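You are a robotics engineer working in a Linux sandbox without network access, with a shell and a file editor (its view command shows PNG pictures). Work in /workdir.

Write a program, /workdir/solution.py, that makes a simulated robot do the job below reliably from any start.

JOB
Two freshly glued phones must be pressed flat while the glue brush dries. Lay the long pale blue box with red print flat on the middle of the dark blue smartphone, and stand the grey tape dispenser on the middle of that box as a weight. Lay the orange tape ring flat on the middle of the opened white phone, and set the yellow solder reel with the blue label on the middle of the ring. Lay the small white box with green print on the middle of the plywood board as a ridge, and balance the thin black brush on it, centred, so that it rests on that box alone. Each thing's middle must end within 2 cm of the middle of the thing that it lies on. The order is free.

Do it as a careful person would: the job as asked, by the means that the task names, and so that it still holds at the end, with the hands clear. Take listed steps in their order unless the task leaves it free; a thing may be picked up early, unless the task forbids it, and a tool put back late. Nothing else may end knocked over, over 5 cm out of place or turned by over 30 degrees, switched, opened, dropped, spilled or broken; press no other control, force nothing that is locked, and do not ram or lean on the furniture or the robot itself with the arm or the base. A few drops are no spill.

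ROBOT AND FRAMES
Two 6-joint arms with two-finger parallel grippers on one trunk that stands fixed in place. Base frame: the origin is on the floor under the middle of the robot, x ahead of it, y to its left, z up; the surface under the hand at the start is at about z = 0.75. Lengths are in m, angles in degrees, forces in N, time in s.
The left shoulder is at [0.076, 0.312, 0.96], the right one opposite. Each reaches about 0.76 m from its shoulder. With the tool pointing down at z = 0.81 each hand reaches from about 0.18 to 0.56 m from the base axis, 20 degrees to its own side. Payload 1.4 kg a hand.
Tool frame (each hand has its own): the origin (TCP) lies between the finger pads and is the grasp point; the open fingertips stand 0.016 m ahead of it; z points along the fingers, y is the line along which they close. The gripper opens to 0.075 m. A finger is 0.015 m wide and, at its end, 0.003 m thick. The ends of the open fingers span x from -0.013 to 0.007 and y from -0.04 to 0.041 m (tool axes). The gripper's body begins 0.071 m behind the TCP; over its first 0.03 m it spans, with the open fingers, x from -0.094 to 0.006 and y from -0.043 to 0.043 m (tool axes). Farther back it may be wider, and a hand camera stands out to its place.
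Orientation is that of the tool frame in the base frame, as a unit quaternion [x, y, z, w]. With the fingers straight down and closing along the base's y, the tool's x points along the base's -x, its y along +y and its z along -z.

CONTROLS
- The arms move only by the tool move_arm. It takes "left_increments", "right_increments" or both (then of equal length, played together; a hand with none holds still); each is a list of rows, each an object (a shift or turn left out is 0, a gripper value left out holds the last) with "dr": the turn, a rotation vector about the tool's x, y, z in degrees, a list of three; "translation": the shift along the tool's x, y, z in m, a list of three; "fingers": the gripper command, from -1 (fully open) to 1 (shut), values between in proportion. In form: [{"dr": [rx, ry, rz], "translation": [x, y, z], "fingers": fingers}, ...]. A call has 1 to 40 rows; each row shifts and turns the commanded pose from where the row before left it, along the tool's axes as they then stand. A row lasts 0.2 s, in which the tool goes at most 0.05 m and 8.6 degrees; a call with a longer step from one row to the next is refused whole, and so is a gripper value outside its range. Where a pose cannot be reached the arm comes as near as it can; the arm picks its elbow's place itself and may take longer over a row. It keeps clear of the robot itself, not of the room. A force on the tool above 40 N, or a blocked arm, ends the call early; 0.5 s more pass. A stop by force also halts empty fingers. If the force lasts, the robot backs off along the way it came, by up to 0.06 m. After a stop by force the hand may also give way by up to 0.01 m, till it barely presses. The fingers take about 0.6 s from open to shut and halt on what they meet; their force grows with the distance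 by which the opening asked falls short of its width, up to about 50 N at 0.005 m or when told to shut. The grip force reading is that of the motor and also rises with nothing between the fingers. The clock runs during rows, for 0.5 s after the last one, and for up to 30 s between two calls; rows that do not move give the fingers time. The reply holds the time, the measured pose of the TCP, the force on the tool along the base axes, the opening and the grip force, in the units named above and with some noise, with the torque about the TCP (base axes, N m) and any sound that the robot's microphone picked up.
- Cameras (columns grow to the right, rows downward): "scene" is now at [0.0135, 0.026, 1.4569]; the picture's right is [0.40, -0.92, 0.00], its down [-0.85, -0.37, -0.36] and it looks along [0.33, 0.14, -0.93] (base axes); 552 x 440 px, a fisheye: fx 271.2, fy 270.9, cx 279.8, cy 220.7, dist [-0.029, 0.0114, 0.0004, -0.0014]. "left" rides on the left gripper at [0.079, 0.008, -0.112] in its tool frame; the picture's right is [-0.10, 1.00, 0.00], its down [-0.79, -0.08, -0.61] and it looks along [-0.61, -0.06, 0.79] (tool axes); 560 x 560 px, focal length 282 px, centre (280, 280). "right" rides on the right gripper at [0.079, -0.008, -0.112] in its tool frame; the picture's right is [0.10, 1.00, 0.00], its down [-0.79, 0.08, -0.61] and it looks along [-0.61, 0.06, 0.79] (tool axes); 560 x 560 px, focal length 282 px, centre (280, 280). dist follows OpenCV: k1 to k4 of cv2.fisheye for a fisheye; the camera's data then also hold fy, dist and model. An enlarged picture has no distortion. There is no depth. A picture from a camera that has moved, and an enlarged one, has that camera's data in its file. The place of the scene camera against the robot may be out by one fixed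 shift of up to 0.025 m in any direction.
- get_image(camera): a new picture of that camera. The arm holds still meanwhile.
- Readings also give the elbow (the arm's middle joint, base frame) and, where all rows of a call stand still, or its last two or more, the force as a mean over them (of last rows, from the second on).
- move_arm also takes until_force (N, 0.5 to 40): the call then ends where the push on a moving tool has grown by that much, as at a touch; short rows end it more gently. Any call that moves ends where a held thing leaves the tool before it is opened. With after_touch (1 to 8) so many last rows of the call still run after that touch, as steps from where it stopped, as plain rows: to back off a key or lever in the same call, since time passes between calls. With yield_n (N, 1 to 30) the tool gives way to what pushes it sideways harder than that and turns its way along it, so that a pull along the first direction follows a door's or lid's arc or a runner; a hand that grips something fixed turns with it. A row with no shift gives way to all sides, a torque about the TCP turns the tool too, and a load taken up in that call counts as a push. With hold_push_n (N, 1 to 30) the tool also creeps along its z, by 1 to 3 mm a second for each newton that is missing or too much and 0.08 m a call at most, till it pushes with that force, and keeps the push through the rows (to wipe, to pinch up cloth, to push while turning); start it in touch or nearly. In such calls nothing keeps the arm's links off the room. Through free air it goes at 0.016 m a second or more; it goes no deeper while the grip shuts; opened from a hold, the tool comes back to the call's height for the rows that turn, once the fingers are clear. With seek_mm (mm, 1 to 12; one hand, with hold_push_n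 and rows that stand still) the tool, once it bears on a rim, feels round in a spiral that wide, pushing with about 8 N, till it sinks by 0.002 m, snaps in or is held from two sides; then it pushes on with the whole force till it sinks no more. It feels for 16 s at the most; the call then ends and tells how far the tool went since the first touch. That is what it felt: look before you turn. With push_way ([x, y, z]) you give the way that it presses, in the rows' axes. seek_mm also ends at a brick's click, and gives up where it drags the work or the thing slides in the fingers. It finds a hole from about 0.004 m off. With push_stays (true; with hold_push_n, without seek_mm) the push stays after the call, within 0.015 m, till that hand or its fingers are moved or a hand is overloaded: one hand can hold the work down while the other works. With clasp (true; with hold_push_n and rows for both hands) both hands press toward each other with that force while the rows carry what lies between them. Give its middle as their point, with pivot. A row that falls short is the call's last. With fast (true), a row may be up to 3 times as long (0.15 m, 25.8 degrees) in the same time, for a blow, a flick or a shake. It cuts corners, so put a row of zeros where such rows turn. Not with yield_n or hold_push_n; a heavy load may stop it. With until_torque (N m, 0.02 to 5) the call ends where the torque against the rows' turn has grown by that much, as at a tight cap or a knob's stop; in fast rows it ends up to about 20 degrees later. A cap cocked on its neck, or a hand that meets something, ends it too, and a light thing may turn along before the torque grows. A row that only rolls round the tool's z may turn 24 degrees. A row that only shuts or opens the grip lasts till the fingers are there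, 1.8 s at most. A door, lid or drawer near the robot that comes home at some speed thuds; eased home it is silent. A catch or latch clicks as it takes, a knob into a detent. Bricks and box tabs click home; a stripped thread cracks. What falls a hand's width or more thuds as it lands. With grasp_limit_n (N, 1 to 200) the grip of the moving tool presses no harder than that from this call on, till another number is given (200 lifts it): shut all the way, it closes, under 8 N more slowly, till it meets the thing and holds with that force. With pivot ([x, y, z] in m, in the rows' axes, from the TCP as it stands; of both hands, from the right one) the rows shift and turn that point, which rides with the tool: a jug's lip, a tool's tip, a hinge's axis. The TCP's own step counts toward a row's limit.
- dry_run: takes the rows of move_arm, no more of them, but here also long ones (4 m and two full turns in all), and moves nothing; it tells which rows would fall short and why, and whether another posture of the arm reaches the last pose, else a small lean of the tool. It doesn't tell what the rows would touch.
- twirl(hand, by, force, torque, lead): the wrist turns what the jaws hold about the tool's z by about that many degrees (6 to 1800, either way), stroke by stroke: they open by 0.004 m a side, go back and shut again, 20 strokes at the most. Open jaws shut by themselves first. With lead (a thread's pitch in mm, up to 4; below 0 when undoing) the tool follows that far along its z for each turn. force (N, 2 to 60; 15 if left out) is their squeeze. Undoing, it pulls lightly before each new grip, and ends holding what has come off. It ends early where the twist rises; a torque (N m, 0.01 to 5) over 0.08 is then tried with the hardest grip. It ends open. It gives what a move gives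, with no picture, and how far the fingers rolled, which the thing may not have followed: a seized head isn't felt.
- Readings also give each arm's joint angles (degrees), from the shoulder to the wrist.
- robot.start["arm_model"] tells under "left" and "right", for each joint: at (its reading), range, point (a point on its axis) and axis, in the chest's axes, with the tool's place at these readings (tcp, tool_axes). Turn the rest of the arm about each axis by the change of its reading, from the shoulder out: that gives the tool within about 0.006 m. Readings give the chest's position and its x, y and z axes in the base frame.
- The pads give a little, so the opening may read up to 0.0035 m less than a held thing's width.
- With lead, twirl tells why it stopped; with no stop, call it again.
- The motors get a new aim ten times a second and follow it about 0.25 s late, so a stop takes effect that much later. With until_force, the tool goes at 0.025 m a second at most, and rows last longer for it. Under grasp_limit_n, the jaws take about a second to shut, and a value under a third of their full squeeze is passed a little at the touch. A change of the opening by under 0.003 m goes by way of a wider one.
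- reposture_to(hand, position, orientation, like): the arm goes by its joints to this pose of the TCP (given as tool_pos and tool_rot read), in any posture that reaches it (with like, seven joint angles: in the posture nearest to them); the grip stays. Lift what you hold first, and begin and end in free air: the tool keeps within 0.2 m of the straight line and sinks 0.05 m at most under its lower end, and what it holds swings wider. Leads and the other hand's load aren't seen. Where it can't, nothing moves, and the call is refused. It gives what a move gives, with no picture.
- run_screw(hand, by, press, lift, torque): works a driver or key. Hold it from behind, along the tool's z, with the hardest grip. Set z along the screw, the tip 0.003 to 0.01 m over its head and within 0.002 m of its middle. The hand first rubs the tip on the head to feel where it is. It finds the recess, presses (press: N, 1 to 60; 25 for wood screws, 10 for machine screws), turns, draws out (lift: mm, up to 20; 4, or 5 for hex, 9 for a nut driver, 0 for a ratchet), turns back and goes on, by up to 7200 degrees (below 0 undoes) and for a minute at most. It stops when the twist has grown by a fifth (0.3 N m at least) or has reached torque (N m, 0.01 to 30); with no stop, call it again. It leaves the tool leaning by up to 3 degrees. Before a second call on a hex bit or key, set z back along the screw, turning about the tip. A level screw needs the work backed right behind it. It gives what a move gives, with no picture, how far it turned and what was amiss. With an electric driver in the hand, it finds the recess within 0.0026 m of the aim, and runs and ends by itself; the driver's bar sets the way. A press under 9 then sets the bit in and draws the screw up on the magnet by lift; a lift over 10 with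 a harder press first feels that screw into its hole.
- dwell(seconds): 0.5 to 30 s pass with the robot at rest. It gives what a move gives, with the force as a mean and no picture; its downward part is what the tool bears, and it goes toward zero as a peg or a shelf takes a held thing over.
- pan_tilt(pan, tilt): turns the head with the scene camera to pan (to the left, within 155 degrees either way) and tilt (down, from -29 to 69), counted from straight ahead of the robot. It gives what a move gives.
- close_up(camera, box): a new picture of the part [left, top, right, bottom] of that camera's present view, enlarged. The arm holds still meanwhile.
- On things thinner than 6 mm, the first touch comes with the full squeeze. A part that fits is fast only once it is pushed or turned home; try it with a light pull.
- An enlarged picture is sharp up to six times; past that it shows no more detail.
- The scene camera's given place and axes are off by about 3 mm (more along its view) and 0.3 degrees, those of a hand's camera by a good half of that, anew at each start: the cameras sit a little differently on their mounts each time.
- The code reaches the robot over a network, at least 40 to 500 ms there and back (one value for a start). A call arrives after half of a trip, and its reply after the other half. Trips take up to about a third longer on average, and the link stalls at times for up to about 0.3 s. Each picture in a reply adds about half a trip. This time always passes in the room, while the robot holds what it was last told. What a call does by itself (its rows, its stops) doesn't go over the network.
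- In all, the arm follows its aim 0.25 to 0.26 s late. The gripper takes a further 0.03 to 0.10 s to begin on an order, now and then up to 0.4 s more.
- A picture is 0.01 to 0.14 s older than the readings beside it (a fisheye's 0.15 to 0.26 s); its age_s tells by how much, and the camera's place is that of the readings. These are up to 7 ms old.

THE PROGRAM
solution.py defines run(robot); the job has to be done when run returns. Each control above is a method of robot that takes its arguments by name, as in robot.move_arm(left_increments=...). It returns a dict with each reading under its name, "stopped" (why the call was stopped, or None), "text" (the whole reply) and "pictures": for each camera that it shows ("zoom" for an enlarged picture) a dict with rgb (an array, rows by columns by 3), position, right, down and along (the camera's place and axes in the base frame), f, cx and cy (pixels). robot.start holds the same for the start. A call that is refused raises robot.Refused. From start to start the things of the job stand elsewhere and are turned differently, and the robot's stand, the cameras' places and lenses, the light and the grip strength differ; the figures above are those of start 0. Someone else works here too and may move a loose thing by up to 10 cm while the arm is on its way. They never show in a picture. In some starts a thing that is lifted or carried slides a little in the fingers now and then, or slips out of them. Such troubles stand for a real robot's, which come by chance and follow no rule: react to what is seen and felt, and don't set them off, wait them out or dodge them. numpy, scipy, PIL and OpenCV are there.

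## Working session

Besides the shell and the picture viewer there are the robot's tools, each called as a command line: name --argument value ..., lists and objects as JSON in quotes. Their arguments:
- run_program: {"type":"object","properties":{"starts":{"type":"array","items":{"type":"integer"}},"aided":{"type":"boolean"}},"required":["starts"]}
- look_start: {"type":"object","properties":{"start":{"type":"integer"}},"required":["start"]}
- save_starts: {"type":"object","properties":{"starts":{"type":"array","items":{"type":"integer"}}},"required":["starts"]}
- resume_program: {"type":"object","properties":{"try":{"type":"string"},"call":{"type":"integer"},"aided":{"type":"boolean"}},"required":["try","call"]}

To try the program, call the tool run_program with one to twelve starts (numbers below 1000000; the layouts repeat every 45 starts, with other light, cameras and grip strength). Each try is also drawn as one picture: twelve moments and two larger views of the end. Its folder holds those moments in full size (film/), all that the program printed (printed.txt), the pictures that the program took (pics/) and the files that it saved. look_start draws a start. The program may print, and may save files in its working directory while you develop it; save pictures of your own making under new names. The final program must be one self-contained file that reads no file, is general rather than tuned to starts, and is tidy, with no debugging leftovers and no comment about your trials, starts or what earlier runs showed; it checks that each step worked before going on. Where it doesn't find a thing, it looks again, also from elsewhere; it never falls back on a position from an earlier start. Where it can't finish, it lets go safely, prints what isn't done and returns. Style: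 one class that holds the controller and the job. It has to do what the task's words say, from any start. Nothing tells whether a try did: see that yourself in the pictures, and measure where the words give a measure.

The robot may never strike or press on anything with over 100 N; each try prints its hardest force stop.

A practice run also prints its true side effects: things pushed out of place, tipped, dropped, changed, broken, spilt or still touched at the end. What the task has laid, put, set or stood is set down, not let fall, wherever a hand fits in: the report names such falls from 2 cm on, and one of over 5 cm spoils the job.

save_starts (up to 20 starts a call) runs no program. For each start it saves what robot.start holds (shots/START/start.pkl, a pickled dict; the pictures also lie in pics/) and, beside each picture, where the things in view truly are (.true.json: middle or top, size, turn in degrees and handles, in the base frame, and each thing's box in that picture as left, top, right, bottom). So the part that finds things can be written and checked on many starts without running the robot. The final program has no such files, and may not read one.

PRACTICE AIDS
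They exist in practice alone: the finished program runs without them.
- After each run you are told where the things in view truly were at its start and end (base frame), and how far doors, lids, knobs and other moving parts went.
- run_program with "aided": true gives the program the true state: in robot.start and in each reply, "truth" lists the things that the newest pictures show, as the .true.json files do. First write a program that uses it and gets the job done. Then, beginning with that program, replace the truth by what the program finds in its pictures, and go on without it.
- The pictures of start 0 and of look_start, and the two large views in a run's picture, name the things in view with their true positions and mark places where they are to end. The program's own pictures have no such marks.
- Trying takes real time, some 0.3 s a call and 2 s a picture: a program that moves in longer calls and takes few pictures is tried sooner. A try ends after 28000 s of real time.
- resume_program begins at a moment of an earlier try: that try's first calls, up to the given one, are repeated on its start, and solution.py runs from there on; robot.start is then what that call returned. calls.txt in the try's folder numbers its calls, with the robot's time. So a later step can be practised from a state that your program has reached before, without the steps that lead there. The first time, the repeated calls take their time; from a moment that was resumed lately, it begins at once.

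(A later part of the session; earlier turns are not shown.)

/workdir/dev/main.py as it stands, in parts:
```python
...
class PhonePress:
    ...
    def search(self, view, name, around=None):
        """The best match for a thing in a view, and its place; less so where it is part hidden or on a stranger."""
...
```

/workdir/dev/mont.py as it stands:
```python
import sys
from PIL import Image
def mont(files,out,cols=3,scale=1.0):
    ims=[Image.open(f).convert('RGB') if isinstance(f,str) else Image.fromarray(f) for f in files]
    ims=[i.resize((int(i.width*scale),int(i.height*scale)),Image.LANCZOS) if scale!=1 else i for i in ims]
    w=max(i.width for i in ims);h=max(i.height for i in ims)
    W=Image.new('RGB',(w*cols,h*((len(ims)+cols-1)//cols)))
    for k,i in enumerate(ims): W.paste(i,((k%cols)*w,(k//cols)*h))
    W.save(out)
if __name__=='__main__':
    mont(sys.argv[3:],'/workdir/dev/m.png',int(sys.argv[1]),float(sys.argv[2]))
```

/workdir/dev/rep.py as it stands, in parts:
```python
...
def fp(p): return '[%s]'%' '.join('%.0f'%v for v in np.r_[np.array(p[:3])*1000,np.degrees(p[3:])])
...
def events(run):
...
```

run_program --starts '[151,163,173,180,152,155,158,160]' --aided true

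```text
start 151: the program ran to its end; ended at 412 s after 312 calls; force stops 0; side effects: none; picture: runs/020_start151/film.png
truly, at the start (base frame, m): blue cable box middle [0.266, 0.284, 0.762], turned 90.0 degrees; blue smartphone middle [0.51, 0.168, 0.754], turned -180.0 degrees; tape dispenser middle [0.473, 0.444, 0.791], turned 180.0 degrees; heat tape roll middle [0.731, 0.112, 0.756], turned 76.0 degrees; opened white phone middle [0.53, -0.05, 0.753], turned 90.0 degrees; solder reel middle [0.58, -0.181, 0.763], turned 90.0 degrees; small white cable box middle [0.272, -0.172, 0.765], turned 90.0 degrees; plywood work board middle [0.3, 0.054, 0.754], turned 130.0 degrees; black board brush middle [0.327, -0.288, 0.758], turned -180.0 degrees; phone battery middle [0.53, -0.078, 0.754], turned 92.0 degrees; tweezers leg middle [0.273, -0.4, 0.754], turned to -0.0 degrees (shut 0.0, open 5.0); steel tweezers middle [0.267, -0.39, 0.754], turned 90.0 degrees; dark phone mid-frame middle [0.64, 0.295, 0.753], turned 82.0 degrees; red screwdriver middle [0.35, 0.561, 0.756], turned 90.0 degrees; pale phone mid-frame middle [0.37, -0.4, 0.753], turned 90.0 degrees
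truly, at the end (base frame, m): blue cable box middle [0.505, 0.165, 0.771], turned 90.0 degrees; blue smartphone middle [0.508, 0.168, 0.754], turned -180.0 degrees; tape dispenser middle [0.503, 0.158, 0.819], turned 90.0 degrees; heat tape roll middle [0.53, -0.054, 0.762], turned 65.0 degrees; opened white phone middle [0.53, -0.05, 0.753], turned 90.0 degrees; solder reel middle [0.535, -0.053, 0.781], turned 96.0 degrees; small white cable box middle [0.297, 0.056, 0.774], turned 111.0 degrees; plywood work board middle [0.297, 0.052, 0.754], turned 131.0 degrees; black board brush middle [0.295, 0.052, 0.797], turned -70.0 degrees; steel tweezers middle [0.267, -0.39, 0.754], turned 90.0 degrees; tweezers leg middle [0.273, -0.4, 0.754], turned to -0.0 degrees (shut 0.0, open 5.0); red screwdriver middle [0.35, 0.561, 0.756], turned 90.0 degrees; pale phone mid-frame middle [0.37, -0.4, 0.753], turned 90.0 degrees; white adaptor box middle [0.515, -0.5, 0.78], turned 86.0 degrees
truly, parts that move: tweezers leg turns from 0 (shut) to 5 (open) degrees: -0 at the start, -0 to -0 on the way, -0 at the end; phone power key slides from 0 (shut) to 1 (open) mm: -0 at the start, -0 to -0 on the way, -0 at the end; far board screw turns from 0 (shut) to 360 (open) degrees: 0 at the start, 0 to 0 on the way, 0 at the end; near board screw turns from 0 (shut) to 360 (open) degrees: 0 at the start, 0 to 0 on the way, 0 at the end; phone louder key slides from 0 (shut) to 1 (open) mm: -0 at the start, -0 to -0 on the way, -0 at the end; phone quieter key slides from 0 (shut) to 1 (open) mm: -0 at the start, -0 to -0 on the way, -0 at the end
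Trouble: the left arm stopped: stopped in row 3 (left hand): the held thing left the tool; the commanded pose is now the measured one.
Trouble: the left arm stopped: stopped in row 3 (left hand): the held thing left the tool; the commanded pose is now the measured one.
The job is done.

start 163: the program ran to its end; ended at 363 s after 217 calls; force stops 0; side effects: none; picture: runs/020_start163/film.png
truly, at the start (base frame, m): blue cable box middle [0.329, 0.148, 0.762], turned 90.0 degrees; blue smartphone middle [0.51, 0.067, 0.754], turned 180.0 degrees; tape dispenser middle [0.478, 0.352, 0.792], turned -180.0 degrees; heat tape roll middle [0.604, -0.019, 0.756], turned -107.0 degrees; opened white phone middle [0.53, -0.15, 0.753], turned 90.0 degrees; solder reel middle [0.58, -0.281, 0.763], turned 90.0 degrees; small white cable box middle [0.355, -0.289, 0.765], turned 90.0 degrees; plywood work board middle [0.321, -0.08, 0.754], turned -142.0 degrees; black board brush middle [0.435, -0.376, 0.758], turned 180.0 degrees; phone battery middle [0.53, -0.178, 0.754], turned 91.0 degrees; dark phone mid-frame middle [0.64, 0.195, 0.753], turned 82.0 degrees; red screwdriver middle [0.35, 0.461, 0.756], turned 90.0 degrees; tweezers leg middle [0.273, -0.5, 0.754], turned to -0.0 degrees (shut 0.0, open 5.0); steel tweezers middle [0.267, -0.49, 0.754], turned 90.0 degrees; pale phone mid-frame middle [0.37, -0.5, 0.753], turned 90.0 degrees
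truly, at the end (base frame, m): blue cable box middle [0.51, 0.07, 0.771], turned 91.0 degrees; blue smartphone middle [0.51, 0.068, 0.754], turned 180.0 degrees; tape dispenser middle [0.51, 0.074, 0.819], turned 90.0 degrees; heat tape roll middle [0.537, -0.15, 0.762], turned -113.0 degrees; opened white phone middle [0.53, -0.15, 0.753], turned 90.0 degrees; solder reel middle [0.539, -0.149, 0.781], turned 96.0 degrees; small white cable box middle [0.318, -0.082, 0.774], turned 59.0 degrees; plywood work board middle [0.321, -0.08, 0.754], turned -142.0 degrees; black board brush middle [0.315, -0.084, 0.797], turned -121.0 degrees; red screwdriver middle [0.35, 0.461, 0.756], turned 90.0 degrees; steel tweezers middle [0.267, -0.49, 0.754], turned 90.0 degrees; tweezers leg middle [0.273, -0.5, 0.754], turned to -0.0 degrees (shut 0.0, open 5.0); pale phone mid-frame middle [0.37, -0.5, 0.753], turned 90.0 degrees; phone battery middle [0.53, -0.178, 0.754], turned 91.0 degrees; white adaptor box middle [0.515, -0.6, 0.78], turned 86.0 degrees
truly, parts that move: tweezers leg turns from 0 (shut) to 5 (open) degrees: -0 at the start, -0 to -0 on the way, -0 at the end; far board screw turns from 0 (shut) to 360 (open) degrees: 0 at the start, 0 to 0 on the way, 0 at the end; near board screw turns from 0 (shut) to 360 (open) degrees: 0 at the start, 0 to 0 on the way, 0 at the end; phone power key slides from 0 (shut) to 1 (open) mm: -0 at the start, -0 to -0 on the way, -0 at the end; phone quieter key slides from 0 (shut) to 1 (open) mm: -0 at the start, -0 to -0 on the way, -0 at the end
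The job is done.

start 173: the program ran to its end; ended at 389 s after 312 calls; force stops 0; side effects: none; picture: runs/020_start173/film.png
truly, at the start (base frame, m): blue cable box middle [0.45, 0.262, 0.762], turned 90.0 degrees; blue smartphone middle [0.61, 0.067, 0.754], turned 180.0 degrees; tape dispenser middle [0.562, 0.296, 0.788], turned -179.0 degrees; heat tape roll middle [0.7, 0.084, 0.756], turned 170.0 degrees; opened white phone middle [0.63, -0.15, 0.753], turned 90.0 degrees; solder reel middle [0.68, -0.281, 0.763], turned 90.0 degrees; small white cable box middle [0.461, -0.295, 0.765], turned 90.0 degrees; plywood work board middle [0.5, -0.05, 0.754], turned 90.0 degrees; black board brush middle [0.429, -0.412, 0.758], turned 180.0 degrees; red screwdriver middle [0.45, 0.461, 0.756], turned 90.0 degrees; phone battery middle [0.63, -0.178, 0.754], turned 91.0 degrees; steel tweezers middle [0.367, -0.49, 0.754], turned 90.0 degrees; tweezers leg middle [0.373, -0.5, 0.754], turned to -0.0 degrees (shut 0.0, open 5.0); pale phone mid-frame middle [0.47, -0.5, 0.753], turned 90.0 degrees
truly, at the end (base frame, m): blue cable box middle [0.612, 0.069, 0.771], turned -50.0 degrees; blue smartphone middle [0.61, 0.067, 0.754], turned 180.0 degrees; tape dispenser middle [0.615, 0.072, 0.819], turned 131.0 degrees; heat tape roll middle [0.632, -0.15, 0.762], turned 171.0 degrees; opened white phone middle [0.63, -0.15, 0.753], turned 90.0 degrees; solder reel middle [0.642, -0.151, 0.781], turned 90.0 degrees; small white cable box middle [0.501, -0.05, 0.774], turned 50.0 degrees; plywood work board middle [0.5, -0.05, 0.754], turned 90.0 degrees; black board brush middle [0.503, -0.048, 0.797], turned -129.0 degrees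; steel tweezers middle [0.367, -0.49, 0.754], turned 90.0 degrees; tweezers leg middle [0.373, -0.5, 0.754], turned to -0.0 degrees (shut 0.0, open 5.0); red screwdriver middle [0.45, 0.461, 0.756], turned 90.0 degrees; pale phone mid-frame middle [0.47, -0.5, 0.753], turned 90.0 degrees
truly, parts that move: tweezers leg turns from 0 (shut) to 5 (open) degrees: -0 at the start, -0 to -0 on the way, -0 at the end; phone louder key slides from 0 (shut) to 1 (open) mm: -0 at the start, -0 to -0 on the way, -0 at the end; phone quieter key slides from 0 (shut) to 1 (open) mm: -0 at the start, -0 to -0 on the way, -0 at the end; phone power key slides from 0 (shut) to 1 (open) mm: -0 at the start, -0 to -0 on the way, -0 at the end; far board screw turns from 0 (shut) to 360 (open) degrees: 0 at the start, 0 to 0 on the way, 0 at the end
The job is done.

start 180: the program ran to its end; ended at 352 s after 267 calls; force stops 0; side effects: none; picture: runs/020_start180/film.png
truly, at the start (base frame, m): blue cable box middle [0.483, 0.219, 0.762], turned 90.0 degrees; blue smartphone middle [0.56, 0.117, 0.754], turned 180.0 degrees; tape dispenser middle [0.426, 0.404, 0.786], turned -180.0 degrees; heat tape roll middle [0.765, 0.092, 0.756], turned 174.0 degrees; opened white phone middle [0.58, -0.1, 0.753], turned 90.0 degrees; solder reel middle [0.63, -0.231, 0.763], turned 90.0 degrees; small white cable box middle [0.497, -0.13, 0.765], turned 90.0 degrees; plywood work board middle [0.393, 0.001, 0.754], turned 93.0 degrees; black board brush middle [0.437, -0.365, 0.758], turned 180.0 degrees; red screwdriver middle [0.4, 0.511, 0.756], turned 90.0 degrees; phone battery middle [0.58, -0.128, 0.754], turned 91.0 degrees; steel tweezers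 middle [0.317, -0.44, 0.754], turned 90.0 degrees; tweezers leg middle [0.323, -0.45, 0.754], turned to -0.0 degrees (shut 0.0, open 5.0)
truly, at the end (base frame, m): blue cable box middle [0.559, 0.117, 0.771], turned 109.0 degrees; blue smartphone middle [0.56, 0.117, 0.754], turned -180.0 degrees; tape dispenser middle [0.559, 0.122, 0.819], turned 109.0 degrees; heat tape roll middle [0.576, -0.101, 0.762], turned 117.0 degrees; opened white phone middle [0.58, -0.1, 0.753], turned 90.0 degrees; solder reel middle [0.584, -0.101, 0.781], turned 89.0 degrees; small white cable box middle [0.394, 0.0, 0.774], turned 63.0 degrees; plywood work board middle [0.393, 0.001, 0.754], turned 93.0 degrees; black board brush middle [0.391, -0.003, 0.797], turned -117.0 degrees; steel tweezers middle [0.317, -0.44, 0.754], turned 90.0 degrees; tweezers leg middle [0.323, -0.45, 0.754], turned to -0.0 degrees (shut 0.0, open 5.0); red screwdriver middle [0.4, 0.511, 0.756], turned 90.0 degrees; pale phone mid-frame middle [0.42, -0.45, 0.753], turned 90.0 degrees
truly, parts that move: tweezers leg turns from 0 (shut) to 5 (open) degrees: -0 at the start, -0 to -0 on the way, -0 at the end; far board screw turns from 0 (shut) to 360 (open) degrees: 0 at the start, 0 to 0 on the way, 0 at the end; near board screw turns from 0 (shut) to 360 (open) degrees: 0 at the start, 0 to 0 on the way, 0 at the end; phone quieter key slides from 0 (shut) to 1 (open) mm: -0 at the start, -0 to -0 on the way, -0 at the end
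The job is done.

start 152: the program ran to its end; ended at 338 s after 234 calls; force stops 0; side effects: none; picture: runs/020_start152/film.png
truly, at the start (base frame, m): blue cable box middle [0.318, 0.295, 0.762], turned 90.0 degrees; blue smartphone middle [0.56, 0.168, 0.754], turned -180.0 degrees; tape dispenser middle [0.457, 0.436, 0.786], turned -180.0 degrees; heat tape roll middle [0.669, 0.155, 0.756], turned 126.0 degrees; opened white phone middle [0.58, -0.05, 0.753], turned 90.0 degrees; solder reel middle [0.63, -0.181, 0.763], turned 90.0 degrees; small white cable box middle [0.367, -0.246, 0.765], turned 90.0 degrees; plywood work board middle [0.388, -0.011, 0.754], turned 166.0 degrees; black board brush middle [0.507, -0.252, 0.758], turned -180.0 degrees; phone battery middle [0.58, -0.078, 0.754], turned 92.0 degrees; tweezers leg middle [0.323, -0.4, 0.754], turned to -0.0 degrees (shut 0.0, open 5.0); steel tweezers middle [0.317, -0.39, 0.754], turned 90.0 degrees; pale phone mid-frame middle [0.42, -0.4, 0.753], turned 90.0 degrees
truly, at the end (base frame, m): blue cable box middle [0.557, 0.166, 0.771], turned 90.0 degrees; blue smartphone middle [0.56, 0.168, 0.754], turned -180.0 degrees; tape dispenser middle [0.556, 0.167, 0.819], turned 100.0 degrees; heat tape roll middle [0.582, -0.049, 0.762], turned 124.0 degrees; opened white phone middle [0.58, -0.05, 0.753], turned 90.0 degrees; solder reel middle [0.589, -0.048, 0.781], turned 96.0 degrees; small white cable box middle [0.386, -0.011, 0.774], turned 57.0 degrees; plywood work board middle [0.388, -0.011, 0.754], turned 166.0 degrees; black board brush middle [0.384, -0.014, 0.797], turned -123.0 degrees; steel tweezers middle [0.317, -0.39, 0.754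], turned 90.0 degrees; tweezers leg middle [0.323, -0.4, 0.754], turned to -0.0 degrees (shut 0.0, open 5.0); red screwdriver middle [0.4, 0.561, 0.756], turned 90.0 degrees; pale phone mid-frame middle [0.42, -0.4, 0.753], turned 90.0 degrees; white adaptor box middle [0.565, -0.5, 0.78], turned 86.0 degrees
truly, parts that move: tweezers leg turns from 0 (shut) to 5 (open) degrees: -0 at the start, -0 to -0 on the way, -0 at the end; far board screw turns from 0 (shut) to 360 (open) degrees: 0 at the start, 0 to 0 on the way, 0 at the end; near board screw turns from 0 (shut) to 360 (open) degrees: 0 at the start, 0 to 0 on the way, 0 at the end; phone louder key slides from 0 (shut) to 1 (open) mm: -0 at the start, -0 to -0 on the way, -0 at the end
The job is done.

start 155: the program ran to its end; ended at 296 s after 224 calls; force stops 0; side effects: none; picture: runs/020_start155/film.png
truly, at the start (base frame, m): blue cable box middle [0.286, 0.214, 0.762], turned 90.0 degrees; blue smartphone middle [0.51, 0.067, 0.754], turned 180.0 degrees; tape dispenser middle [0.457, 0.285, 0.786], turned -180.0 degrees; heat tape roll middle [0.621, 0.069, 0.756], turned 33.0 degrees; opened white phone middle [0.53, -0.15, 0.753], turned 90.0 degrees; solder reel middle [0.58, -0.281, 0.763], turned 90.0 degrees; small white cable box middle [0.298, -0.202, 0.765], turned 90.0 degrees; plywood work board middle [0.4, -0.05, 0.754], turned 90.0 degrees; black board brush middle [0.408, -0.341, 0.758], turned 180.0 degrees; phone battery middle [0.53, -0.178, 0.754], turned 91.0 degrees; red screwdriver middle [0.35, 0.461, 0.756], turned 90.0 degrees; dark phone mid-frame middle [0.64, 0.195, 0.753], turned 82.0 degrees; tweezers leg middle [0.273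, -0.5, 0.754], turned to -0.0 degrees (shut 0.0, open 5.0); pale phone mid-frame middle [0.37, -0.5, 0.753], turned 90.0 degrees
truly, at the end (base frame, m): blue cable box middle [0.504, 0.066, 0.771], turned 90.0 degrees; blue smartphone middle [0.51, 0.067, 0.754], turned 180.0 degrees; tape dispenser middle [0.504, 0.067, 0.819], turned 100.0 degrees; heat tape roll middle [0.538, -0.154, 0.762], turned 39.0 degrees; opened white phone middle [0.531, -0.151, 0.753], turned 90.0 degrees; solder reel middle [0.54, -0.157, 0.781], turned 90.0 degrees; small white cable box middle [0.398, -0.046, 0.774], turned 110.0 degrees; plywood work board middle [0.4, -0.05, 0.754], turned 90.0 degrees; black board brush middle [0.395, -0.05, 0.797], turned -70.0 degrees; red screwdriver middle [0.35, 0.461, 0.756], turned 90.0 degrees; steel tweezers middle [0.267, -0.49, 0.754], turned 90.0 degrees; tweezers leg middle [0.273, -0.5, 0.754], turned to -0.0 degrees (shut 0.0, open 5.0); pale phone mid-frame middle [0.37, -0.5, 0.753], turned 90.0 degrees; phone battery middle [0.531, -0.18, 0.754], turned 91.0 degrees; white adaptor box middle [0.515, -0.6, 0.78], turned 86.0 degrees; red glue box middle [0.625, 0.41, 0.81], turned 95.0 degrees
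truly, parts that move: tweezers leg turns from 0 (shut) to 5 (open) degrees: -0 at the start, -0 to -0 on the way, -0 at the end; far board screw turns from 0 (shut) to 360 (open) degrees: 0 at the start, 0 to 0 on the way, 0 at the end; near board screw turns from 0 (shut) to 360 (open) degrees: 0 at the start, 0 to 0 on the way, 0 at the end; phone louder key slides from 0 (shut) to 1 (open) mm: -0 at the start, -0 to -0 on the way, -0 at the end; phone quieter key slides from 0 (shut) to 1 (open) mm: -0 at the start, -0 to -0 on the way, -0 at the end; phone power key slides from 0 (shut) to 1 (open) mm: -0 at the start, -0 to -0 on the way, -0 at the end
The job is done.

start 158: the program ran to its end; ended at 318 s after 218 calls; force stops 0; side effects: none; picture: runs/020_start158/film.png
truly, at the start (base frame, m): blue cable box middle [0.349, 0.158, 0.762], turned 90.0 degrees; blue smartphone middle [0.51, 0.067, 0.754], turned 180.0 degrees; tape dispenser middle [0.509, 0.218, 0.786], turned -180.0 degrees; heat tape roll middle [0.599, 0.023, 0.756], turned 156.0 degrees; opened white phone middle [0.53, -0.15, 0.753], turned 90.0 degrees; solder reel middle [0.58, -0.281, 0.763], turned 90.0 degrees; small white cable box middle [0.281, -0.281, 0.765], turned 90.0 degrees; plywood work board middle [0.4, -0.05, 0.754], turned 90.0 degrees; black board brush middle [0.378, -0.409, 0.758], turned 180.0 degrees; red screwdriver middle [0.35, 0.461, 0.756], turned 90.0 degrees; phone battery middle [0.53, -0.178, 0.754], turned 91.0 degrees; tweezers leg middle [0.273, -0.5, 0.754], turned to -0.0 degrees (shut 0.0, open 5.0); steel tweezers middle [0.267, -0.49, 0.754], turned 90.0 degrees; pale phone mid-frame middle [0.37, -0.5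, 0.753], turned 90.0 degrees; red glue box middle [0.625, 0.41, 0.81], turned 95.0 degrees; red tool kit box middle [0.64, 0.402, 0.771], turned 84.0 degrees
truly, at the end (base frame, m): blue cable box middle [0.509, 0.069, 0.771], turned 90.0 degrees; blue smartphone middle [0.51, 0.068, 0.754], turned 180.0 degrees; tape dispenser middle [0.51, 0.069, 0.819], turned 90.0 degrees; heat tape roll middle [0.535, -0.148, 0.762], turned 165.0 degrees; opened white phone middle [0.53, -0.15, 0.753], turned 90.0 degrees; solder reel middle [0.538, -0.147, 0.781], turned 91.0 degrees; small white cable box middle [0.398, -0.05, 0.774], turned 60.0 degrees; plywood work board middle [0.4, -0.05, 0.754], turned 90.0 degrees; black board brush middle [0.396, -0.05, 0.797], turned -120.0 degrees; red screwdriver middle [0.35, 0.461, 0.756], turned 90.0 degrees; steel tweezers middle [0.267, -0.49, 0.754], turned 90.0 degrees; tweezers leg middle [0.273, -0.5, 0.754], turned to -0.0 degrees (shut 0.0, open 5.0); pale phone mid-frame middle [0.37, -0.5, 0.753], turned 90.0 degrees; white adaptor box middle [0.515, -0.6, 0.78], turned 86.0 degrees; phone battery middle [0.53, -0.178, 0.754], turned 91.0 degrees
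truly, parts that move: tweezers leg turns from 0 (shut) to 5 (open) degrees: -0 at the start, -0 to -0 on the way, -0 at the end; far board screw turns from 0 (shut) to 360 (open) degrees: 0 at the start, 0 to 0 on the way, 0 at the end; phone louder key slides from 0 (shut) to 1 (open) mm: -0 at the start, -0 to -0 on the way, -0 at the end; phone quieter key slides from 0 (shut) to 1 (open) mm: -0 at the start, -0 to -0 on the way, -0 at the end; phone power key slides from 0 (shut) to 1 (open) mm: -0 at the start, -0 to -0 on the way, -0 at the end
The job is done.

start 160: the program ran to its end; ended at 494 s after 352 calls; force stops 0; side effects: none; picture: runs/020_start160/film.png
truly, at the start (base frame, m): blue cable box middle [0.48, 0.204, 0.762], turned 90.0 degrees; blue smartphone middle [0.61, 0.067, 0.754], turned 180.0 degrees; tape dispenser middle [0.505, 0.325, 0.786], turned -180.0 degrees; heat tape roll middle [0.705, 0.073, 0.756], turned -12.0 degrees; opened white phone middle [0.63, -0.15, 0.753], turned 90.0 degrees; solder reel middle [0.68, -0.281, 0.763], turned 90.0 degrees; small white cable box middle [0.382, -0.269, 0.765], turned 90.0 degrees; plywood work board middle [0.5, -0.05, 0.754], turned 90.0 degrees; black board brush middle [0.46, -0.343, 0.758], turned 180.0 degrees; phone battery middle [0.63, -0.178, 0.754], turned 91.0 degrees; red screwdriver middle [0.45, 0.461, 0.756], turned 90.0 degrees; pale phone mid-frame middle [0.47, -0.5, 0.753], turned 90.0 degrees; dark phone mid-frame middle [0.74, 0.195, 0.753], turned 82.0 degrees
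truly, at the end (base frame, m): blue cable box middle [0.611, 0.065, 0.771], turned 119.0 degrees; blue smartphone middle [0.608, 0.066, 0.754], turned -179.0 degrees; tape dispenser middle [0.613, 0.07, 0.819], turned 120.0 degrees; heat tape roll middle [0.628, -0.153, 0.762], turned -5.0 degrees; opened white phone middle [0.63, -0.15, 0.753], turned 90.0 degrees; solder reel middle [0.639, -0.148, 0.781], turned 89.0 degrees; small white cable box middle [0.499, -0.052, 0.774], turned 50.0 degrees; plywood work board middle [0.5, -0.05, 0.754], turned 90.0 degrees; black board brush middle [0.498, -0.05, 0.797], turned -129.0 degrees; steel tweezers middle [0.367, -0.49, 0.754], turned 90.0 degrees; tweezers leg middle [0.373, -0.5, 0.754], turned to -0.0 degrees (shut 0.0, open 5.0); red screwdriver middle [0.45, 0.461, 0.756], turned 90.0 degrees; pale phone mid-frame middle [0.47, -0.5, 0.753], turned 90.0 degrees
truly, parts that move: tweezers leg turns from 0 (shut) to 5 (open) degrees: -0 at the start, -0 to -0 on the way, -0 at the end; phone louder key slides from 0 (shut) to 1 (open) mm: -0 at the start, -0 to -0 on the way, -0 at the end; phone quieter key slides from 0 (shut) to 1 (open) mm: -0 at the start, -0 to -0 on the way, -0 at the end; phone power key slides from 0 (shut) to 1 (open) mm: -0 at the start, -0 to -0 on the way, -0 at the end; far board screw turns from 0 (shut) to 360 (open) degrees: 0 at the start, 0 to 0 on the way, 0 at the end
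Trouble: the fingers did not close on the ring.
The job is done.
```

```bash
cd /workdir; for s in 151 160 173; do echo == $s; grep -E "ADVANCE|TROUBLE|MOVED|fingers 0|False|TRUE" runs/020_start$s/dbg.txt | sed -E 's/errs .*TRUE/TRUE/' | cut -c1-170; done
```

```text
== 151
 12   8.6    TRUE {}
 12   8.6 ADVANCE ring [731 103 750 267]
 25  49.4     fingers 0 -> 8.4 26.4 [0 -1 1 0 1 0]
 30  55.1 TROUBLE RuntimeError('the left arm stopped: stopped in row 3 (left hand): the held thing left the tool; the commanded pose is now the measured one')
 43  65.6    track ring True stay 0.65 seen 1.00 best 1.17 [-4 10 0 -3] MOVED [26 19 -29 -145] search 1.89 1.00 [26 19 -29 -145] (-2 -0)
 43  65.6    TRUE {}
 43  65.6 ADVANCE ring [737 108 750 123]
 58  91.7     fingers 0 -> 8.5 19.1 [1 -1 2 0 1 0]
 63  97.2 TROUBLE RuntimeError('the left arm stopped: stopped in row 3 (left hand): the held thing left the tool; the commanded pose is now the measured one')
 76 107.8    track ring True stay 0.73 seen 1.00 best 1.71 [-10 10 0 3] MOVED [-10 10 0 3]  (-31 -5)
 76 107.8    TRUE {}
 76 107.8 ADVANCE ring [710 103 780 126]
 81 117.4    track ring True stay 0.77 seen 1.00 best 0.93 [-0 10 0 -20] MOVED [29 5 -30 177] search 1.86 1.00 [29 5 -30 177] (-2 -0)
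 90 133.0     fingers 0 -> 8.4 18.5 [2 -2 2 0 1 0]
120 165.1    TRUE {'ring': 4}
120 165.1 ADVANCE reel [568 -190 750 3]
133 185.5     fingers 0 -> 51.0 25.0 [1 -0 1 0 0 -0]
158 210.6    TRUE {'ring': 4, 'reel': 5}
158 210.6 ADVANCE white box [276 -181 750 90]
173 233.7     fingers 0 -> 39.2 18.7 [1 0 1 0 0 0]
196 257.6    TRUE {'ring': 4, 'reel': 5, 'white box': 4}
196 257.6 ADVANCE brush [330 -297 750 -1]
205 278.4     fingers 0 -> 10.2 17.1 [1 1 0 0 0 -0]
235 310.3    TRUE {'ring': 4, 'reel': 5, 'white box': 4, 'brush': 4}
235 310.3 ADVANCE blue box [269 274 750 90]
246 329.1     fingers 0 -> 48.7 18.8 [0 -0 0 0 -0 0]
270 353.2    TRUE {'ring': 4, 'reel': 5, 'white box': 4, 'brush': 4, 'blue box': 4}
270 353.2 ADVANCE dispenser [480 437 750 1]
279 365.8    track dispenser True stay 1.23 seen 1.00 best 1.50 [-10 -5 0 -2] MOVED [-10 -5 0 -2]  (-5 -3)
285 376.4     fingers 0 -> 58.0 51.9 [-0 1 0 0 -0 -0]
312 410.9    track dispenser True stay 1.38 seen 1.00 best 1.43 [0 -5 0 1] MOVED [0 -5 0 1] search 1.43 1.00 [-0 -5 0 362] (-1 2)
312 410.9    TRUE {'ring': 4, 'reel': 5, 'white box': 4, 'brush': 4, 'blue box': 4, 'dispenser': 7}
== 160
 12   8.8    TRUE {}
 12   8.8 ADVANCE ring [705 88 750 93]
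 29  58.5     fingers 0 -> 0.1 43.8 [-3 0 -4 -0 -1 -0]
 29  58.5 TROUBLE RuntimeError('the fingers did not close on the ring')
 43  70.5    track ring True stay 0.88 seen 1.00 best 1.22 [4 6 0 -3] MOVED [14 7 0 177] search 1.88 1.00 [14 7 0 177] (0 1)
 43  70.5    TRUE {}
 43  70.5 ADVANCE ring [719 95 750 270]
 58  99.3     fingers 0 -> 8.6 17.8 [3 -1 2 0 1 1]
 88 131.3    track ring True stay 1.42 seen 1.00 best 1.94 [-0 6 0 0] MOVED [-0 6 0 0]  (0 -0)
 88 131.3    TRUE {}
 88 131.3 ADVANCE ring [501 -32 759 269]
101 152.2     fingers 0 -> 51.1 15.9 [0 -1 0 -0 0 -0]
124 176.6    TRUE {'ring': 3}
124 176.6 ADVANCE reel [664 -268 750 0]
139 201.8     fingers 0 -> 50.5 21.6 [-0 -1 -2 -0 0 0]
163 226.9    TRUE {'ring': 4, 'reel': 12}
163 226.9 ADVANCE white box [380 -256 750 90]
172 246.4     fingers 0 -> 39.0 17.1 [0 -0 -0 0 0 -0]
192 267.9    TRUE {'ring': 4, 'reel': 12, 'white box': 2}
192 267.9 ADVANCE brush [455 -330 750 1]
205 291.4     fingers 0 -> 10.4 29.5 [1 0 0 0 0 0]
231 318.3    TRUE {'ring': 4, 'reel': 12, 'white box': 2, 'brush': 2}
231 318.3 ADVANCE blue box [479 220 750 90]
246 348.3     fingers 0 -> 48.9 15.9 [-8 -2 -1 0 1 -2]
271 376.7    track blue box False stay 0.10 seen 1.00 best 0.12 [8 -2 0 7]  search 0.54 1.00 [-122 81 -9 276] (132 -127)
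271 376.7    TRUE {'ring': 4, 'reel': 12, 'white box': 2, 'brush': 2}
271 376.7 ADVANCE blue box [470 215 750 93]
282 402.6     fingers 0 -> 49.0 16.6 [-1 -1 -2 -0 -0 -0]
311 432.9    TRUE {'ring': 4, 'reel': 12, 'white box': 2, 'brush': 2, 'blue box': 2}
311 432.9 ADVANCE dispenser [505 342 750 -0]
321 452.5     fingers 0 -> 57.9 56.6 [-0 -1 -0 -0 -0 0]
352 492.5    track dispenser True stay 1.25 seen 1.00 best 1.46 [3 5 0 1] MOVED [3 5 0 1]  (0 -0)
352 492.5    TRUE {'ring': 4, 'reel': 12, 'white box': 2, 'brush': 2, 'blue box': 3, 'dispenser': 5}
== 173
 10   4.9    TRUE {}
 10   4.9 ADVANCE ring [693 83 750 90]
 31  54.9     fingers 0 -> 8.7 36.3 [3 -2 1 0 1 0]
 59  82.9    track ring True stay 1.41 seen 1.00 best 1.95 [-1 7 0 0] MOVED [-1 7 0 0]  (-0 1)
 59  82.9    TRUE {}
 59  82.9 ADVANCE ring [494 -47 759 90]
 71 101.1     fingers 0 -> 51.1 16.0 [-1 -1 -3 -0 -0 0]
 94 123.0    TRUE {'ring': 1}
 94 123.0 ADVANCE reel [660 -284 750 0]
110 145.7     fingers 0 -> 50.0 21.8 [0 0 -2 -0 -0 0]
131 165.7    TRUE {'ring': 2, 'reel': 12}
131 165.7 ADVANCE reel [623 -151 769 -0]
145 186.1     fingers 0 -> 50.4 21.4 [-1 -1 -2 -0 0 0]
167 205.7    TRUE {'ring': 2, 'reel': 10}
167 205.7 ADVANCE white box [455 -297 750 89]
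176 224.2     fingers 0 -> 39.2 16.1 [-1 1 -3 -0 0 0]
200 246.8    TRUE {'ring': 2, 'reel': 10, 'white box': 1}
200 246.8 ADVANCE brush [422 -415 750 0]
210 265.7     fingers 0 -> 10.1 27.4 [1 1 0 0 0 0]
239 294.9    TRUE {'ring': 2, 'reel': 10, 'white box': 1, 'brush': 3}
239 294.9 ADVANCE blue box [442 262 750 90]
248 311.0     fingers 0 -> 49.0 16.1 [-0 0 -0 0 -0 0]
278 342.1    track blue box True stay 1.49 seen 1.00 best 1.78 [2 4 0 0] MOVED [2 4 0 0]  (1 1)
278 342.1    TRUE {'ring': 2, 'reel': 10, 'white box': 1, 'brush': 3, 'blue box': 4}
278 342.1 ADVANCE dispenser [557 296 750 1]
286 358.7     fingers 0 -> 58.6 57.0 [0 -3 -1 -0 0 -0]
312 387.6    TRUE {'ring': 2, 'reel': 10, 'white box': 1, 'brush': 3, 'blue box': 3, 'dispenser': 4}
```

```bash
cd /workdir && awk '$1>=240 && $1<=262' runs/020_start160/dbg.txt | cut -c1-190; echo; awk '$1>=22 && $1<=31 || $1>=56 && $1<=64' runs/020_start151/dbg.txt | cut -c1-170; echo;  awk '$1>=106 && $1<=122' runs/020_start173/dbg.txt | cut -c1-170
```

```text
240 334.2     go left [479 246 810 -90 35 0] off [-1 -1 -2 -0 -0 -0] calls 4 slack 2.1 F [-3.2  0.   0.3]
241 334.2   look left 66 66 [ 2.5 -1.7  0.3] [-8.1 11.7  0.9] 
241 334.2    track blue box True stay 1.16 seen 0.72 best 1.18 [-2 -4 0 1]  search 0.92 0.43 [-14 103 72 2] (0 1)
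241 334.2   plan blue box  smartphone 1.60 left [479 246 772 270 35 0]
245 342.4     go left [479 246 773 270 35 0] off [5 -1 16 1 2 0] calls 4 slack 2.1 F [-0.7  4.1 26.1]
246 348.3     fingers 0 -> 48.9 15.9 [-8 -2 -1 0 1 -2]
251 355.6     go left [476 243 808 -88 38 -2] off [-12 4 -13 0 -2 -3] calls 4 slack 2.2 F [-5.4 -1.1 -0.6]
252 356.9     go left [463 247 822 -88 36 -5] off [-0 1 -4 -0 0 -0] calls 1 slack 2.2 F [ 0.1 -0.4 -1.9]
254 360.7     go left [596 103 824 -60 38 0] off [2 -0 0 -0 -0 0] calls 2 slack 1.3 F [-11.8   3.6   0.1]
255 360.7   look left 59 58 [ 1.5 -2.3  1.7] [-5.1  7.2  4.1] 
255 360.7    track smartphone True stay 1.62 seen 0.51 best 1.67 [0 -4 0 -1]   (-1 2)
257 364.0     go left [596 103 802 660 38 0] off [1 1 -0 -0 -0 0] calls 2 slack 1.4 F [ 2.4 -0.5  1.1]
258 365.9     press [-8 2 -19 -0 -0 -0] F [0.4 0.4 1.1]
259 367.4     fingers 70 -> 70.3 0.2 [-2 1 -4 -0 -0 -0]
261 369.7     go left [587 106 822 -60 37 -0] off [-0 1 0 0 -0 -0] calls 2 slack 1.6 F [12.6 -3.9 -1.4]
262 371.0     go left [587 107 855 -60 37 -0] off [-1 0 -3 -0 0 -0] calls 1 slack 1.2 F [-1.   0.1 -3.1]

 22  44.9     press [2 0 -2 0 1 1] F [ 7.2 -2.8  2.8]
 23  46.1     fingers 16 -> 16.6 0.1 [-1 0 -1 0 0 -0]
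 24  48.0     press [1 -1 -1 0 1 1] F [ 0.8 -0.1  3.5]
 25  49.4     fingers 0 -> 8.4 26.4 [0 -1 1 0 1 0]
 29  53.9     go left [709 96 790 -54 49 22] off [-3 2 -1 -0 -1 -1] calls 3 slack 1.4 F [ 9.3 -2.  -1.9]
 30  55.1       text: stopped in row 3 (left hand): the held thing left the tool; the commanded pose is now the measured one
 30  55.1     go left [513 -65 826 -52 49 0] off [177 149 -26 -2 -0 20] calls 1 slack 5.4 F [-10.5   1.4   2.3]
 30  55.1 TROUBLE RuntimeError('the left arm stopped: stopped in row 3 (left hand): the held thing left the tool; the commanded pose is now the measured one')
 31  56.3     fingers 25 -> 25.1 0.1 [0 0 0 -0 0 0]
 56  88.4     fingers 16 -> 16.1 0.1 [-1 1 -1 0 0 0]
 57  90.2     press [1 -1 -0 0 1 1] F [ 5.2 -1.5  4.6]
 58  91.7     fingers 0 -> 8.5 19.1 [1 -1 2 0 1 0]
 62  96.0     go left [714 98 791 -49 48 22] off [-1 1 2 -0 -0 -0] calls 3 slack 1.2 F [15.1 -3.7 -2.7]
 63  97.2       text: stopped in row 3 (left hand): the held thing left the tool; the commanded pose is now the measured one
 63  97.2     go left [514 -69 825 -42 48 0] off [186 154 -23 -6 0 21] calls 1 slack 5.2 F [ 5.6 -1.8 -0.6]
 63  97.2 TROUBLE RuntimeError('the left arm stopped: stopped in row 3 (left hand): the held thing left the tool; the commanded pose is now the measured one')
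 64  98.4     fingers 25 -> 24.9 0.0 [1 3 -0 0 0 0]

106 139.2     go right [653 -284 812 0 35 0] off [-1 -0 0 0 -0 -0] calls 3 slack 1.1 F [-4.   0.8 -2.5]
107 139.2   look right 131 137 [ 0.2 -1.7 -0.9] [-6.5 -0.3  4.6] 
107 139.2    track reel True stay 1.67 seen 1.00 best 1.67 [0 0 0 0]   (-14 -2)
107 139.2   plan reel  ring 0.22 right [653 -284 770 0 35 0]
109 143.5     go right [653 -284 771 0 35 0] off [-0 -1 -1 0 0 0] calls 2 slack 1.3 F [-5.   0.7  4.1]
110 145.7     fingers 0 -> 50.0 21.8 [0 0 -2 -0 -0 0]
113 148.9     go right [653 -284 788 -0 35 0] off [-1 -1 0 -0 -0 -0] calls 2 slack 1.3 F [-6.3 -0.2 -1.7]
114 150.7     go right [535 -250 799 1 35 0] off [3 -1 3 0 1 -0] calls 1 slack 4.8 F [ 6.8  1.  -2.8]
116 153.4     go right [608 -153 809 3 35 0] off [1 -0 0 -0 0 -0] calls 2 slack 2.3 F [-2.4 -1.   0.1]
117 153.4   look right 69 70 [ 0.7 -1.8 -1. ] [-6.4 -1.5  4.5] 
117 153.4    track ring True stay 1.86 seen 0.60 best 1.86 [-0 -1 0 0]   (0 0)
118 155.5     go right [608 -153 792 363 35 0] off [0 -0 -0 -0 -0 0] calls 1 slack 2.4 F [-4.2 -1.8  1.9]
119 157.5     press [7 1 -5 -0 3 1] F [9.  3.2 0.9]
120 158.8     fingers 72 -> 71.9 0.0 [-4 -1 -5 0 -0 -0]
122 160.8     go right [611 -152 828 2 37 0] off [-1 -0 -1 0 -1 -0] calls 2 slack 2.4 F [-4.1 -1.4 -3.3]
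```

```bash
cd /workdir/dev && cat > t9.py <<'E'
from rep import *
ims=[]
for d in events('020_start160'):
    if 236<=d['n']<=262 and d['tag']=='look':
        ims.append(np.array(Image.open(d['files'][0]).convert('RGB'))[:420]); t=d['truth']['blue box']; print(d['n'],t['centre'],t['yaw'],fp(d['places']['blue box']),d['state']['left_grip_width'])
mont(ims,'m.png',2,.8)
for run in ('020_start173','020_start160','020_start152','020_start163'):
  for d in events(run):
    if d['held'] and d['held']['name']=='reel':
        T=d['truth']; off=d['places']['white phone'][:2]-T['white phone']['centre'][:2]
        print(run,d['n'],'believed axis minus true',(d['places']['reel'][:2]-off-T['reel']['centre'][:2])*1000+[15,0],T['reel']['tilt'],fp(d['held']['hold']))
E
python3 t9.py
```

```text
236 [0.48, 0.204, 0.762] 90.0 [479 220 750 90] 0.0697
241 [0.48, 0.204, 0.762] 90.0 [479 220 750 90] 0.0697
255 [0.471, 0.199, 0.762] 93.0 [610 83 786 -240] 0.0002
020_start173 117 believed axis minus true [-2.76  1.29] 1 [-7 0 18 -0 35 0]
020_start173 150 believed axis minus true [-0.5  -1.18] 0 [-8 -2 17 15 35 0]
020_start160 146 believed axis minus true [-1.31  1.1 ] 1 [-7 -1 18 7 35 0]
020_start152 71 believed axis minus true [-2.09 -0.41] 0 [-3 -1 23 15 30 0]
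020_start163 63 believed axis minus true [-0.07  3.57] 1 [-1 -0 18 8 15 0]
```

View /workdir/dev/m.png

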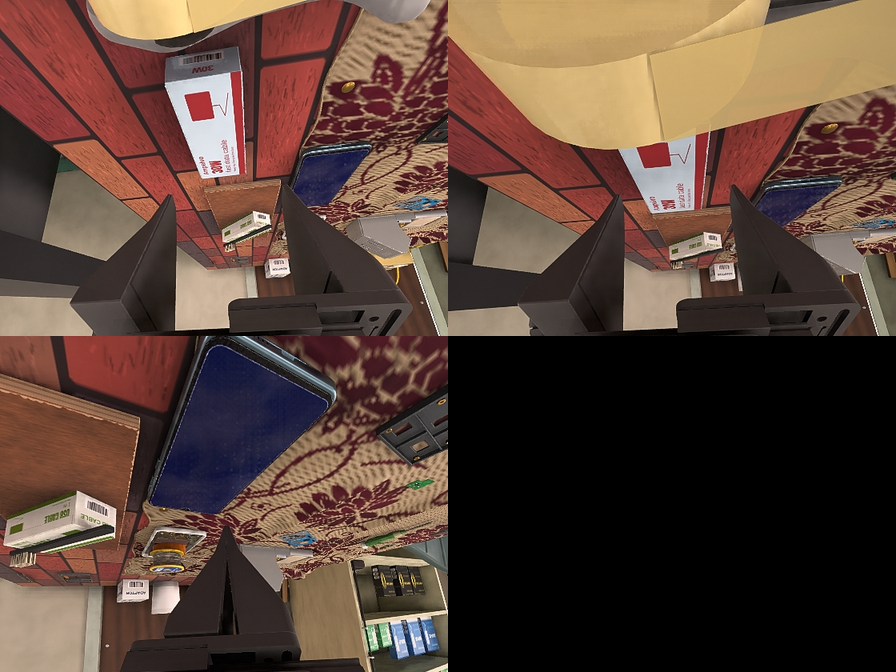

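```bash
cd /workdir && awk '$1>=20 && $1<=30' runs/020_start160/dbg.txt | cut -c1-170; cat > dev/t10.py <<'E'
import re,glob,sys,numpy as np
rows=[]
for f in sorted(sum((glob.glob('/workdir/runs/%s*/dbg.txt'%p) for p in sys.argv[1:]),[])):
    L=open(f).read().splitlines(); name=None
    for i,l in enumerate(L):
        m=re.search(r'plan (\w+ ?\w*?) ',l)
        if m: name=m.group(1).strip()
        if 'press [' in l and i+1<len(L):
            g=[k for k in L[max(0,i-3):i] if ' go ' in k]
            nx=[k for k in L[i+1:i+4] if 'fingers' in k]
            if not g or not nx or 'fingers 0 ' in nx[0] or 'fingers 16' in nx[0]: continue
            hand=re.search(r'go (\w+)',g[-1]).group(1); v=[np.array(x.split(),float) for x in re.findall(r'\[([-\d .]+)\]',g[-1])]
            d=np.array(re.search(r'press \[([-\d .]+)\]',l).group(1).split(),float); o=np.array(re.findall(r'\[([-\d .]+)\]',nx[0])[0].split(),float)
            r=v[0][:2]-(60,300 if hand=='left' else -300); u=r/np.linalg.norm(r)
            rows.append((name,np.linalg.norm(r),v[0][4],v[1][:2]@u,d[:2]@u,d[2],d[4],o[:2]@u,o[2]))
for n in sorted({r[0] for r in rows}):
    print(n,' '.join('%d/%d:%+.0f%+.0f(%d)'%(r[1],r[2],r[3],r[4],r[5]) for r in sorted(rows) if r[0]==n))
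E
python3 dev/t10.py 019 020
```

```text
 20  45.1     go left [681 75 821 -42 45 21] off [2 -1 -0 -0 0 0] calls 3 slack 0.6 F [ 6.9 -2.4  0.3]
 21  45.1   look left 70 73 [ 0.1 -2.3  1.8] [-7.2  5.7  7.4] 
 21  45.1    track ring True stay 1.89 seen 1.00 best 1.89 [-0 1 0 3]   (1 1)
 21  45.1   plan ring RIM [499 -37 759 0] 2.42 left [681 75 771 318 45 23]
 25  51.3     go left [681 75 774 318 45 23] off [6 -2 6 1 2 1] calls 4 slack 0.7 F [ 3.6 -1.2  3.9]
 26  53.3     press [3 -1 -1 1 3 1] F [ 5.  -1.8  4.5]
 27  55.1     fingers 16 -> 16.3 0.1 [-1 1 -2 -0 -0 -0]
 28  57.0     press [2 -1 -1 1 2 1] F [ 5.4 -2.   5.3]
 29  58.5     fingers 0 -> 0.1 43.8 [-3 0 -4 -0 -1 -0]
 29  58.5 TROUBLE RuntimeError('the fingers did not close on the ring')
 30  59.8     fingers 25 -> 24.7 0.1 [-3 1 -5 -0 -1 -0]
blue box 471/15:+2+0(0) 471/15:-1-1(-1) 497/15:+1-3(-6) 501/15:+0-3(-6) 501/15:+1-2(-4) 504/15:-0-1(-5) 532/15:-3+1(-1) 542/25:+1-3(-7) 564/30:+1+2(-4) 566/30:-1+0(-1) 569/35:-1+0(0) 571/38:+1-8(-19) 578/30:-1-2(-5) 578/30:+1+0(0) 602/40:+0+1(-4)
brush 337/15:-1-2(-5) 340/15:-0-1(-5) 408/16:-2+1(-1) 410/15:-2+1(-3) 421/16:-1+0(-5) 422/15:+0-2(-5) 433/16:+0+1(-4) 461/15:-1+0(-1) 494/16:+0-2(-2) 498/20:-1-2(-6) 499/16:+1-1(-3) 507/15:+1-1(-4) 510/15:+1-1(-5)
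dispenser 466/15:+3-3(-7) 469/15:-3+1(-6) 494/20:+0-2(-1) 502/20:-1-1(-5) 503/25:+0-1(-4) 504/20:+1-2(-6) 530/25:-1-2(-6) 540/35:+0-3(-9) 575/35:+0+0(-5) 581/35:-1+1(-4) 582/40:+3+0(0) 583/45:+1-1(-7) 585/40:-1+2(-3) 603/40:+1+3(-2)
reel 473/15:-1-1(-5) 486/15:-1+1(-4) 489/15:-1-1(-6) 490/15:+0-1(-5) 517/15:+0+0(-2) 518/15:+0+1(-5) 552/30:+1+3(-6) 565/35:+1+3(-6) 567/35:+0+7(-5) 568/35:+0+4(-4) 569/30:+1+1(-5) 571/35:+1+4(-7) 572/35:-0+6(-3) 591/35:-1+5(-4) 601/40:+0+3(-8)
ring 487/35:+0+3(-3) 487/35:+1-1(-8) 489/40:-1+1(-5) 571/30:-1+4(-7) 577/30:-2+1(-4) 578/30:+0+0(-6) 588/30:-1+1(-3) 603/35:+1+2(-7) 636/45:-1+1(-1) 638/45:+1+4(-5)
ring RIM 486/48:+1+1(-1) 509/48:-1+4(-3) 541/48:+1+2(-1) 546/47:+1+1(-2) 548/48:-0+4(-2) 581/48:-0+1(-4) 587/49:+1-0(-6) 588/49:-0+2(-5) 652/48:+1+4(-3)
white box 339/15:-2+0(-5) 339/15:-1+2(-4) 350/15:-1-1(-5) 350/15:+0-3(-7) 406/15:+1-2(-5) 425/15:-1-1(-5) 433/15:-2+0(-2) 460/15:+1+1(-4) 480/25:+1-1(-5) 493/15:-0-1(-8) 498/15:-1+1(-3) 500/15:-1+2(-6) 509/15:-2-1(-6) 511/15:-1+1(-4)
```

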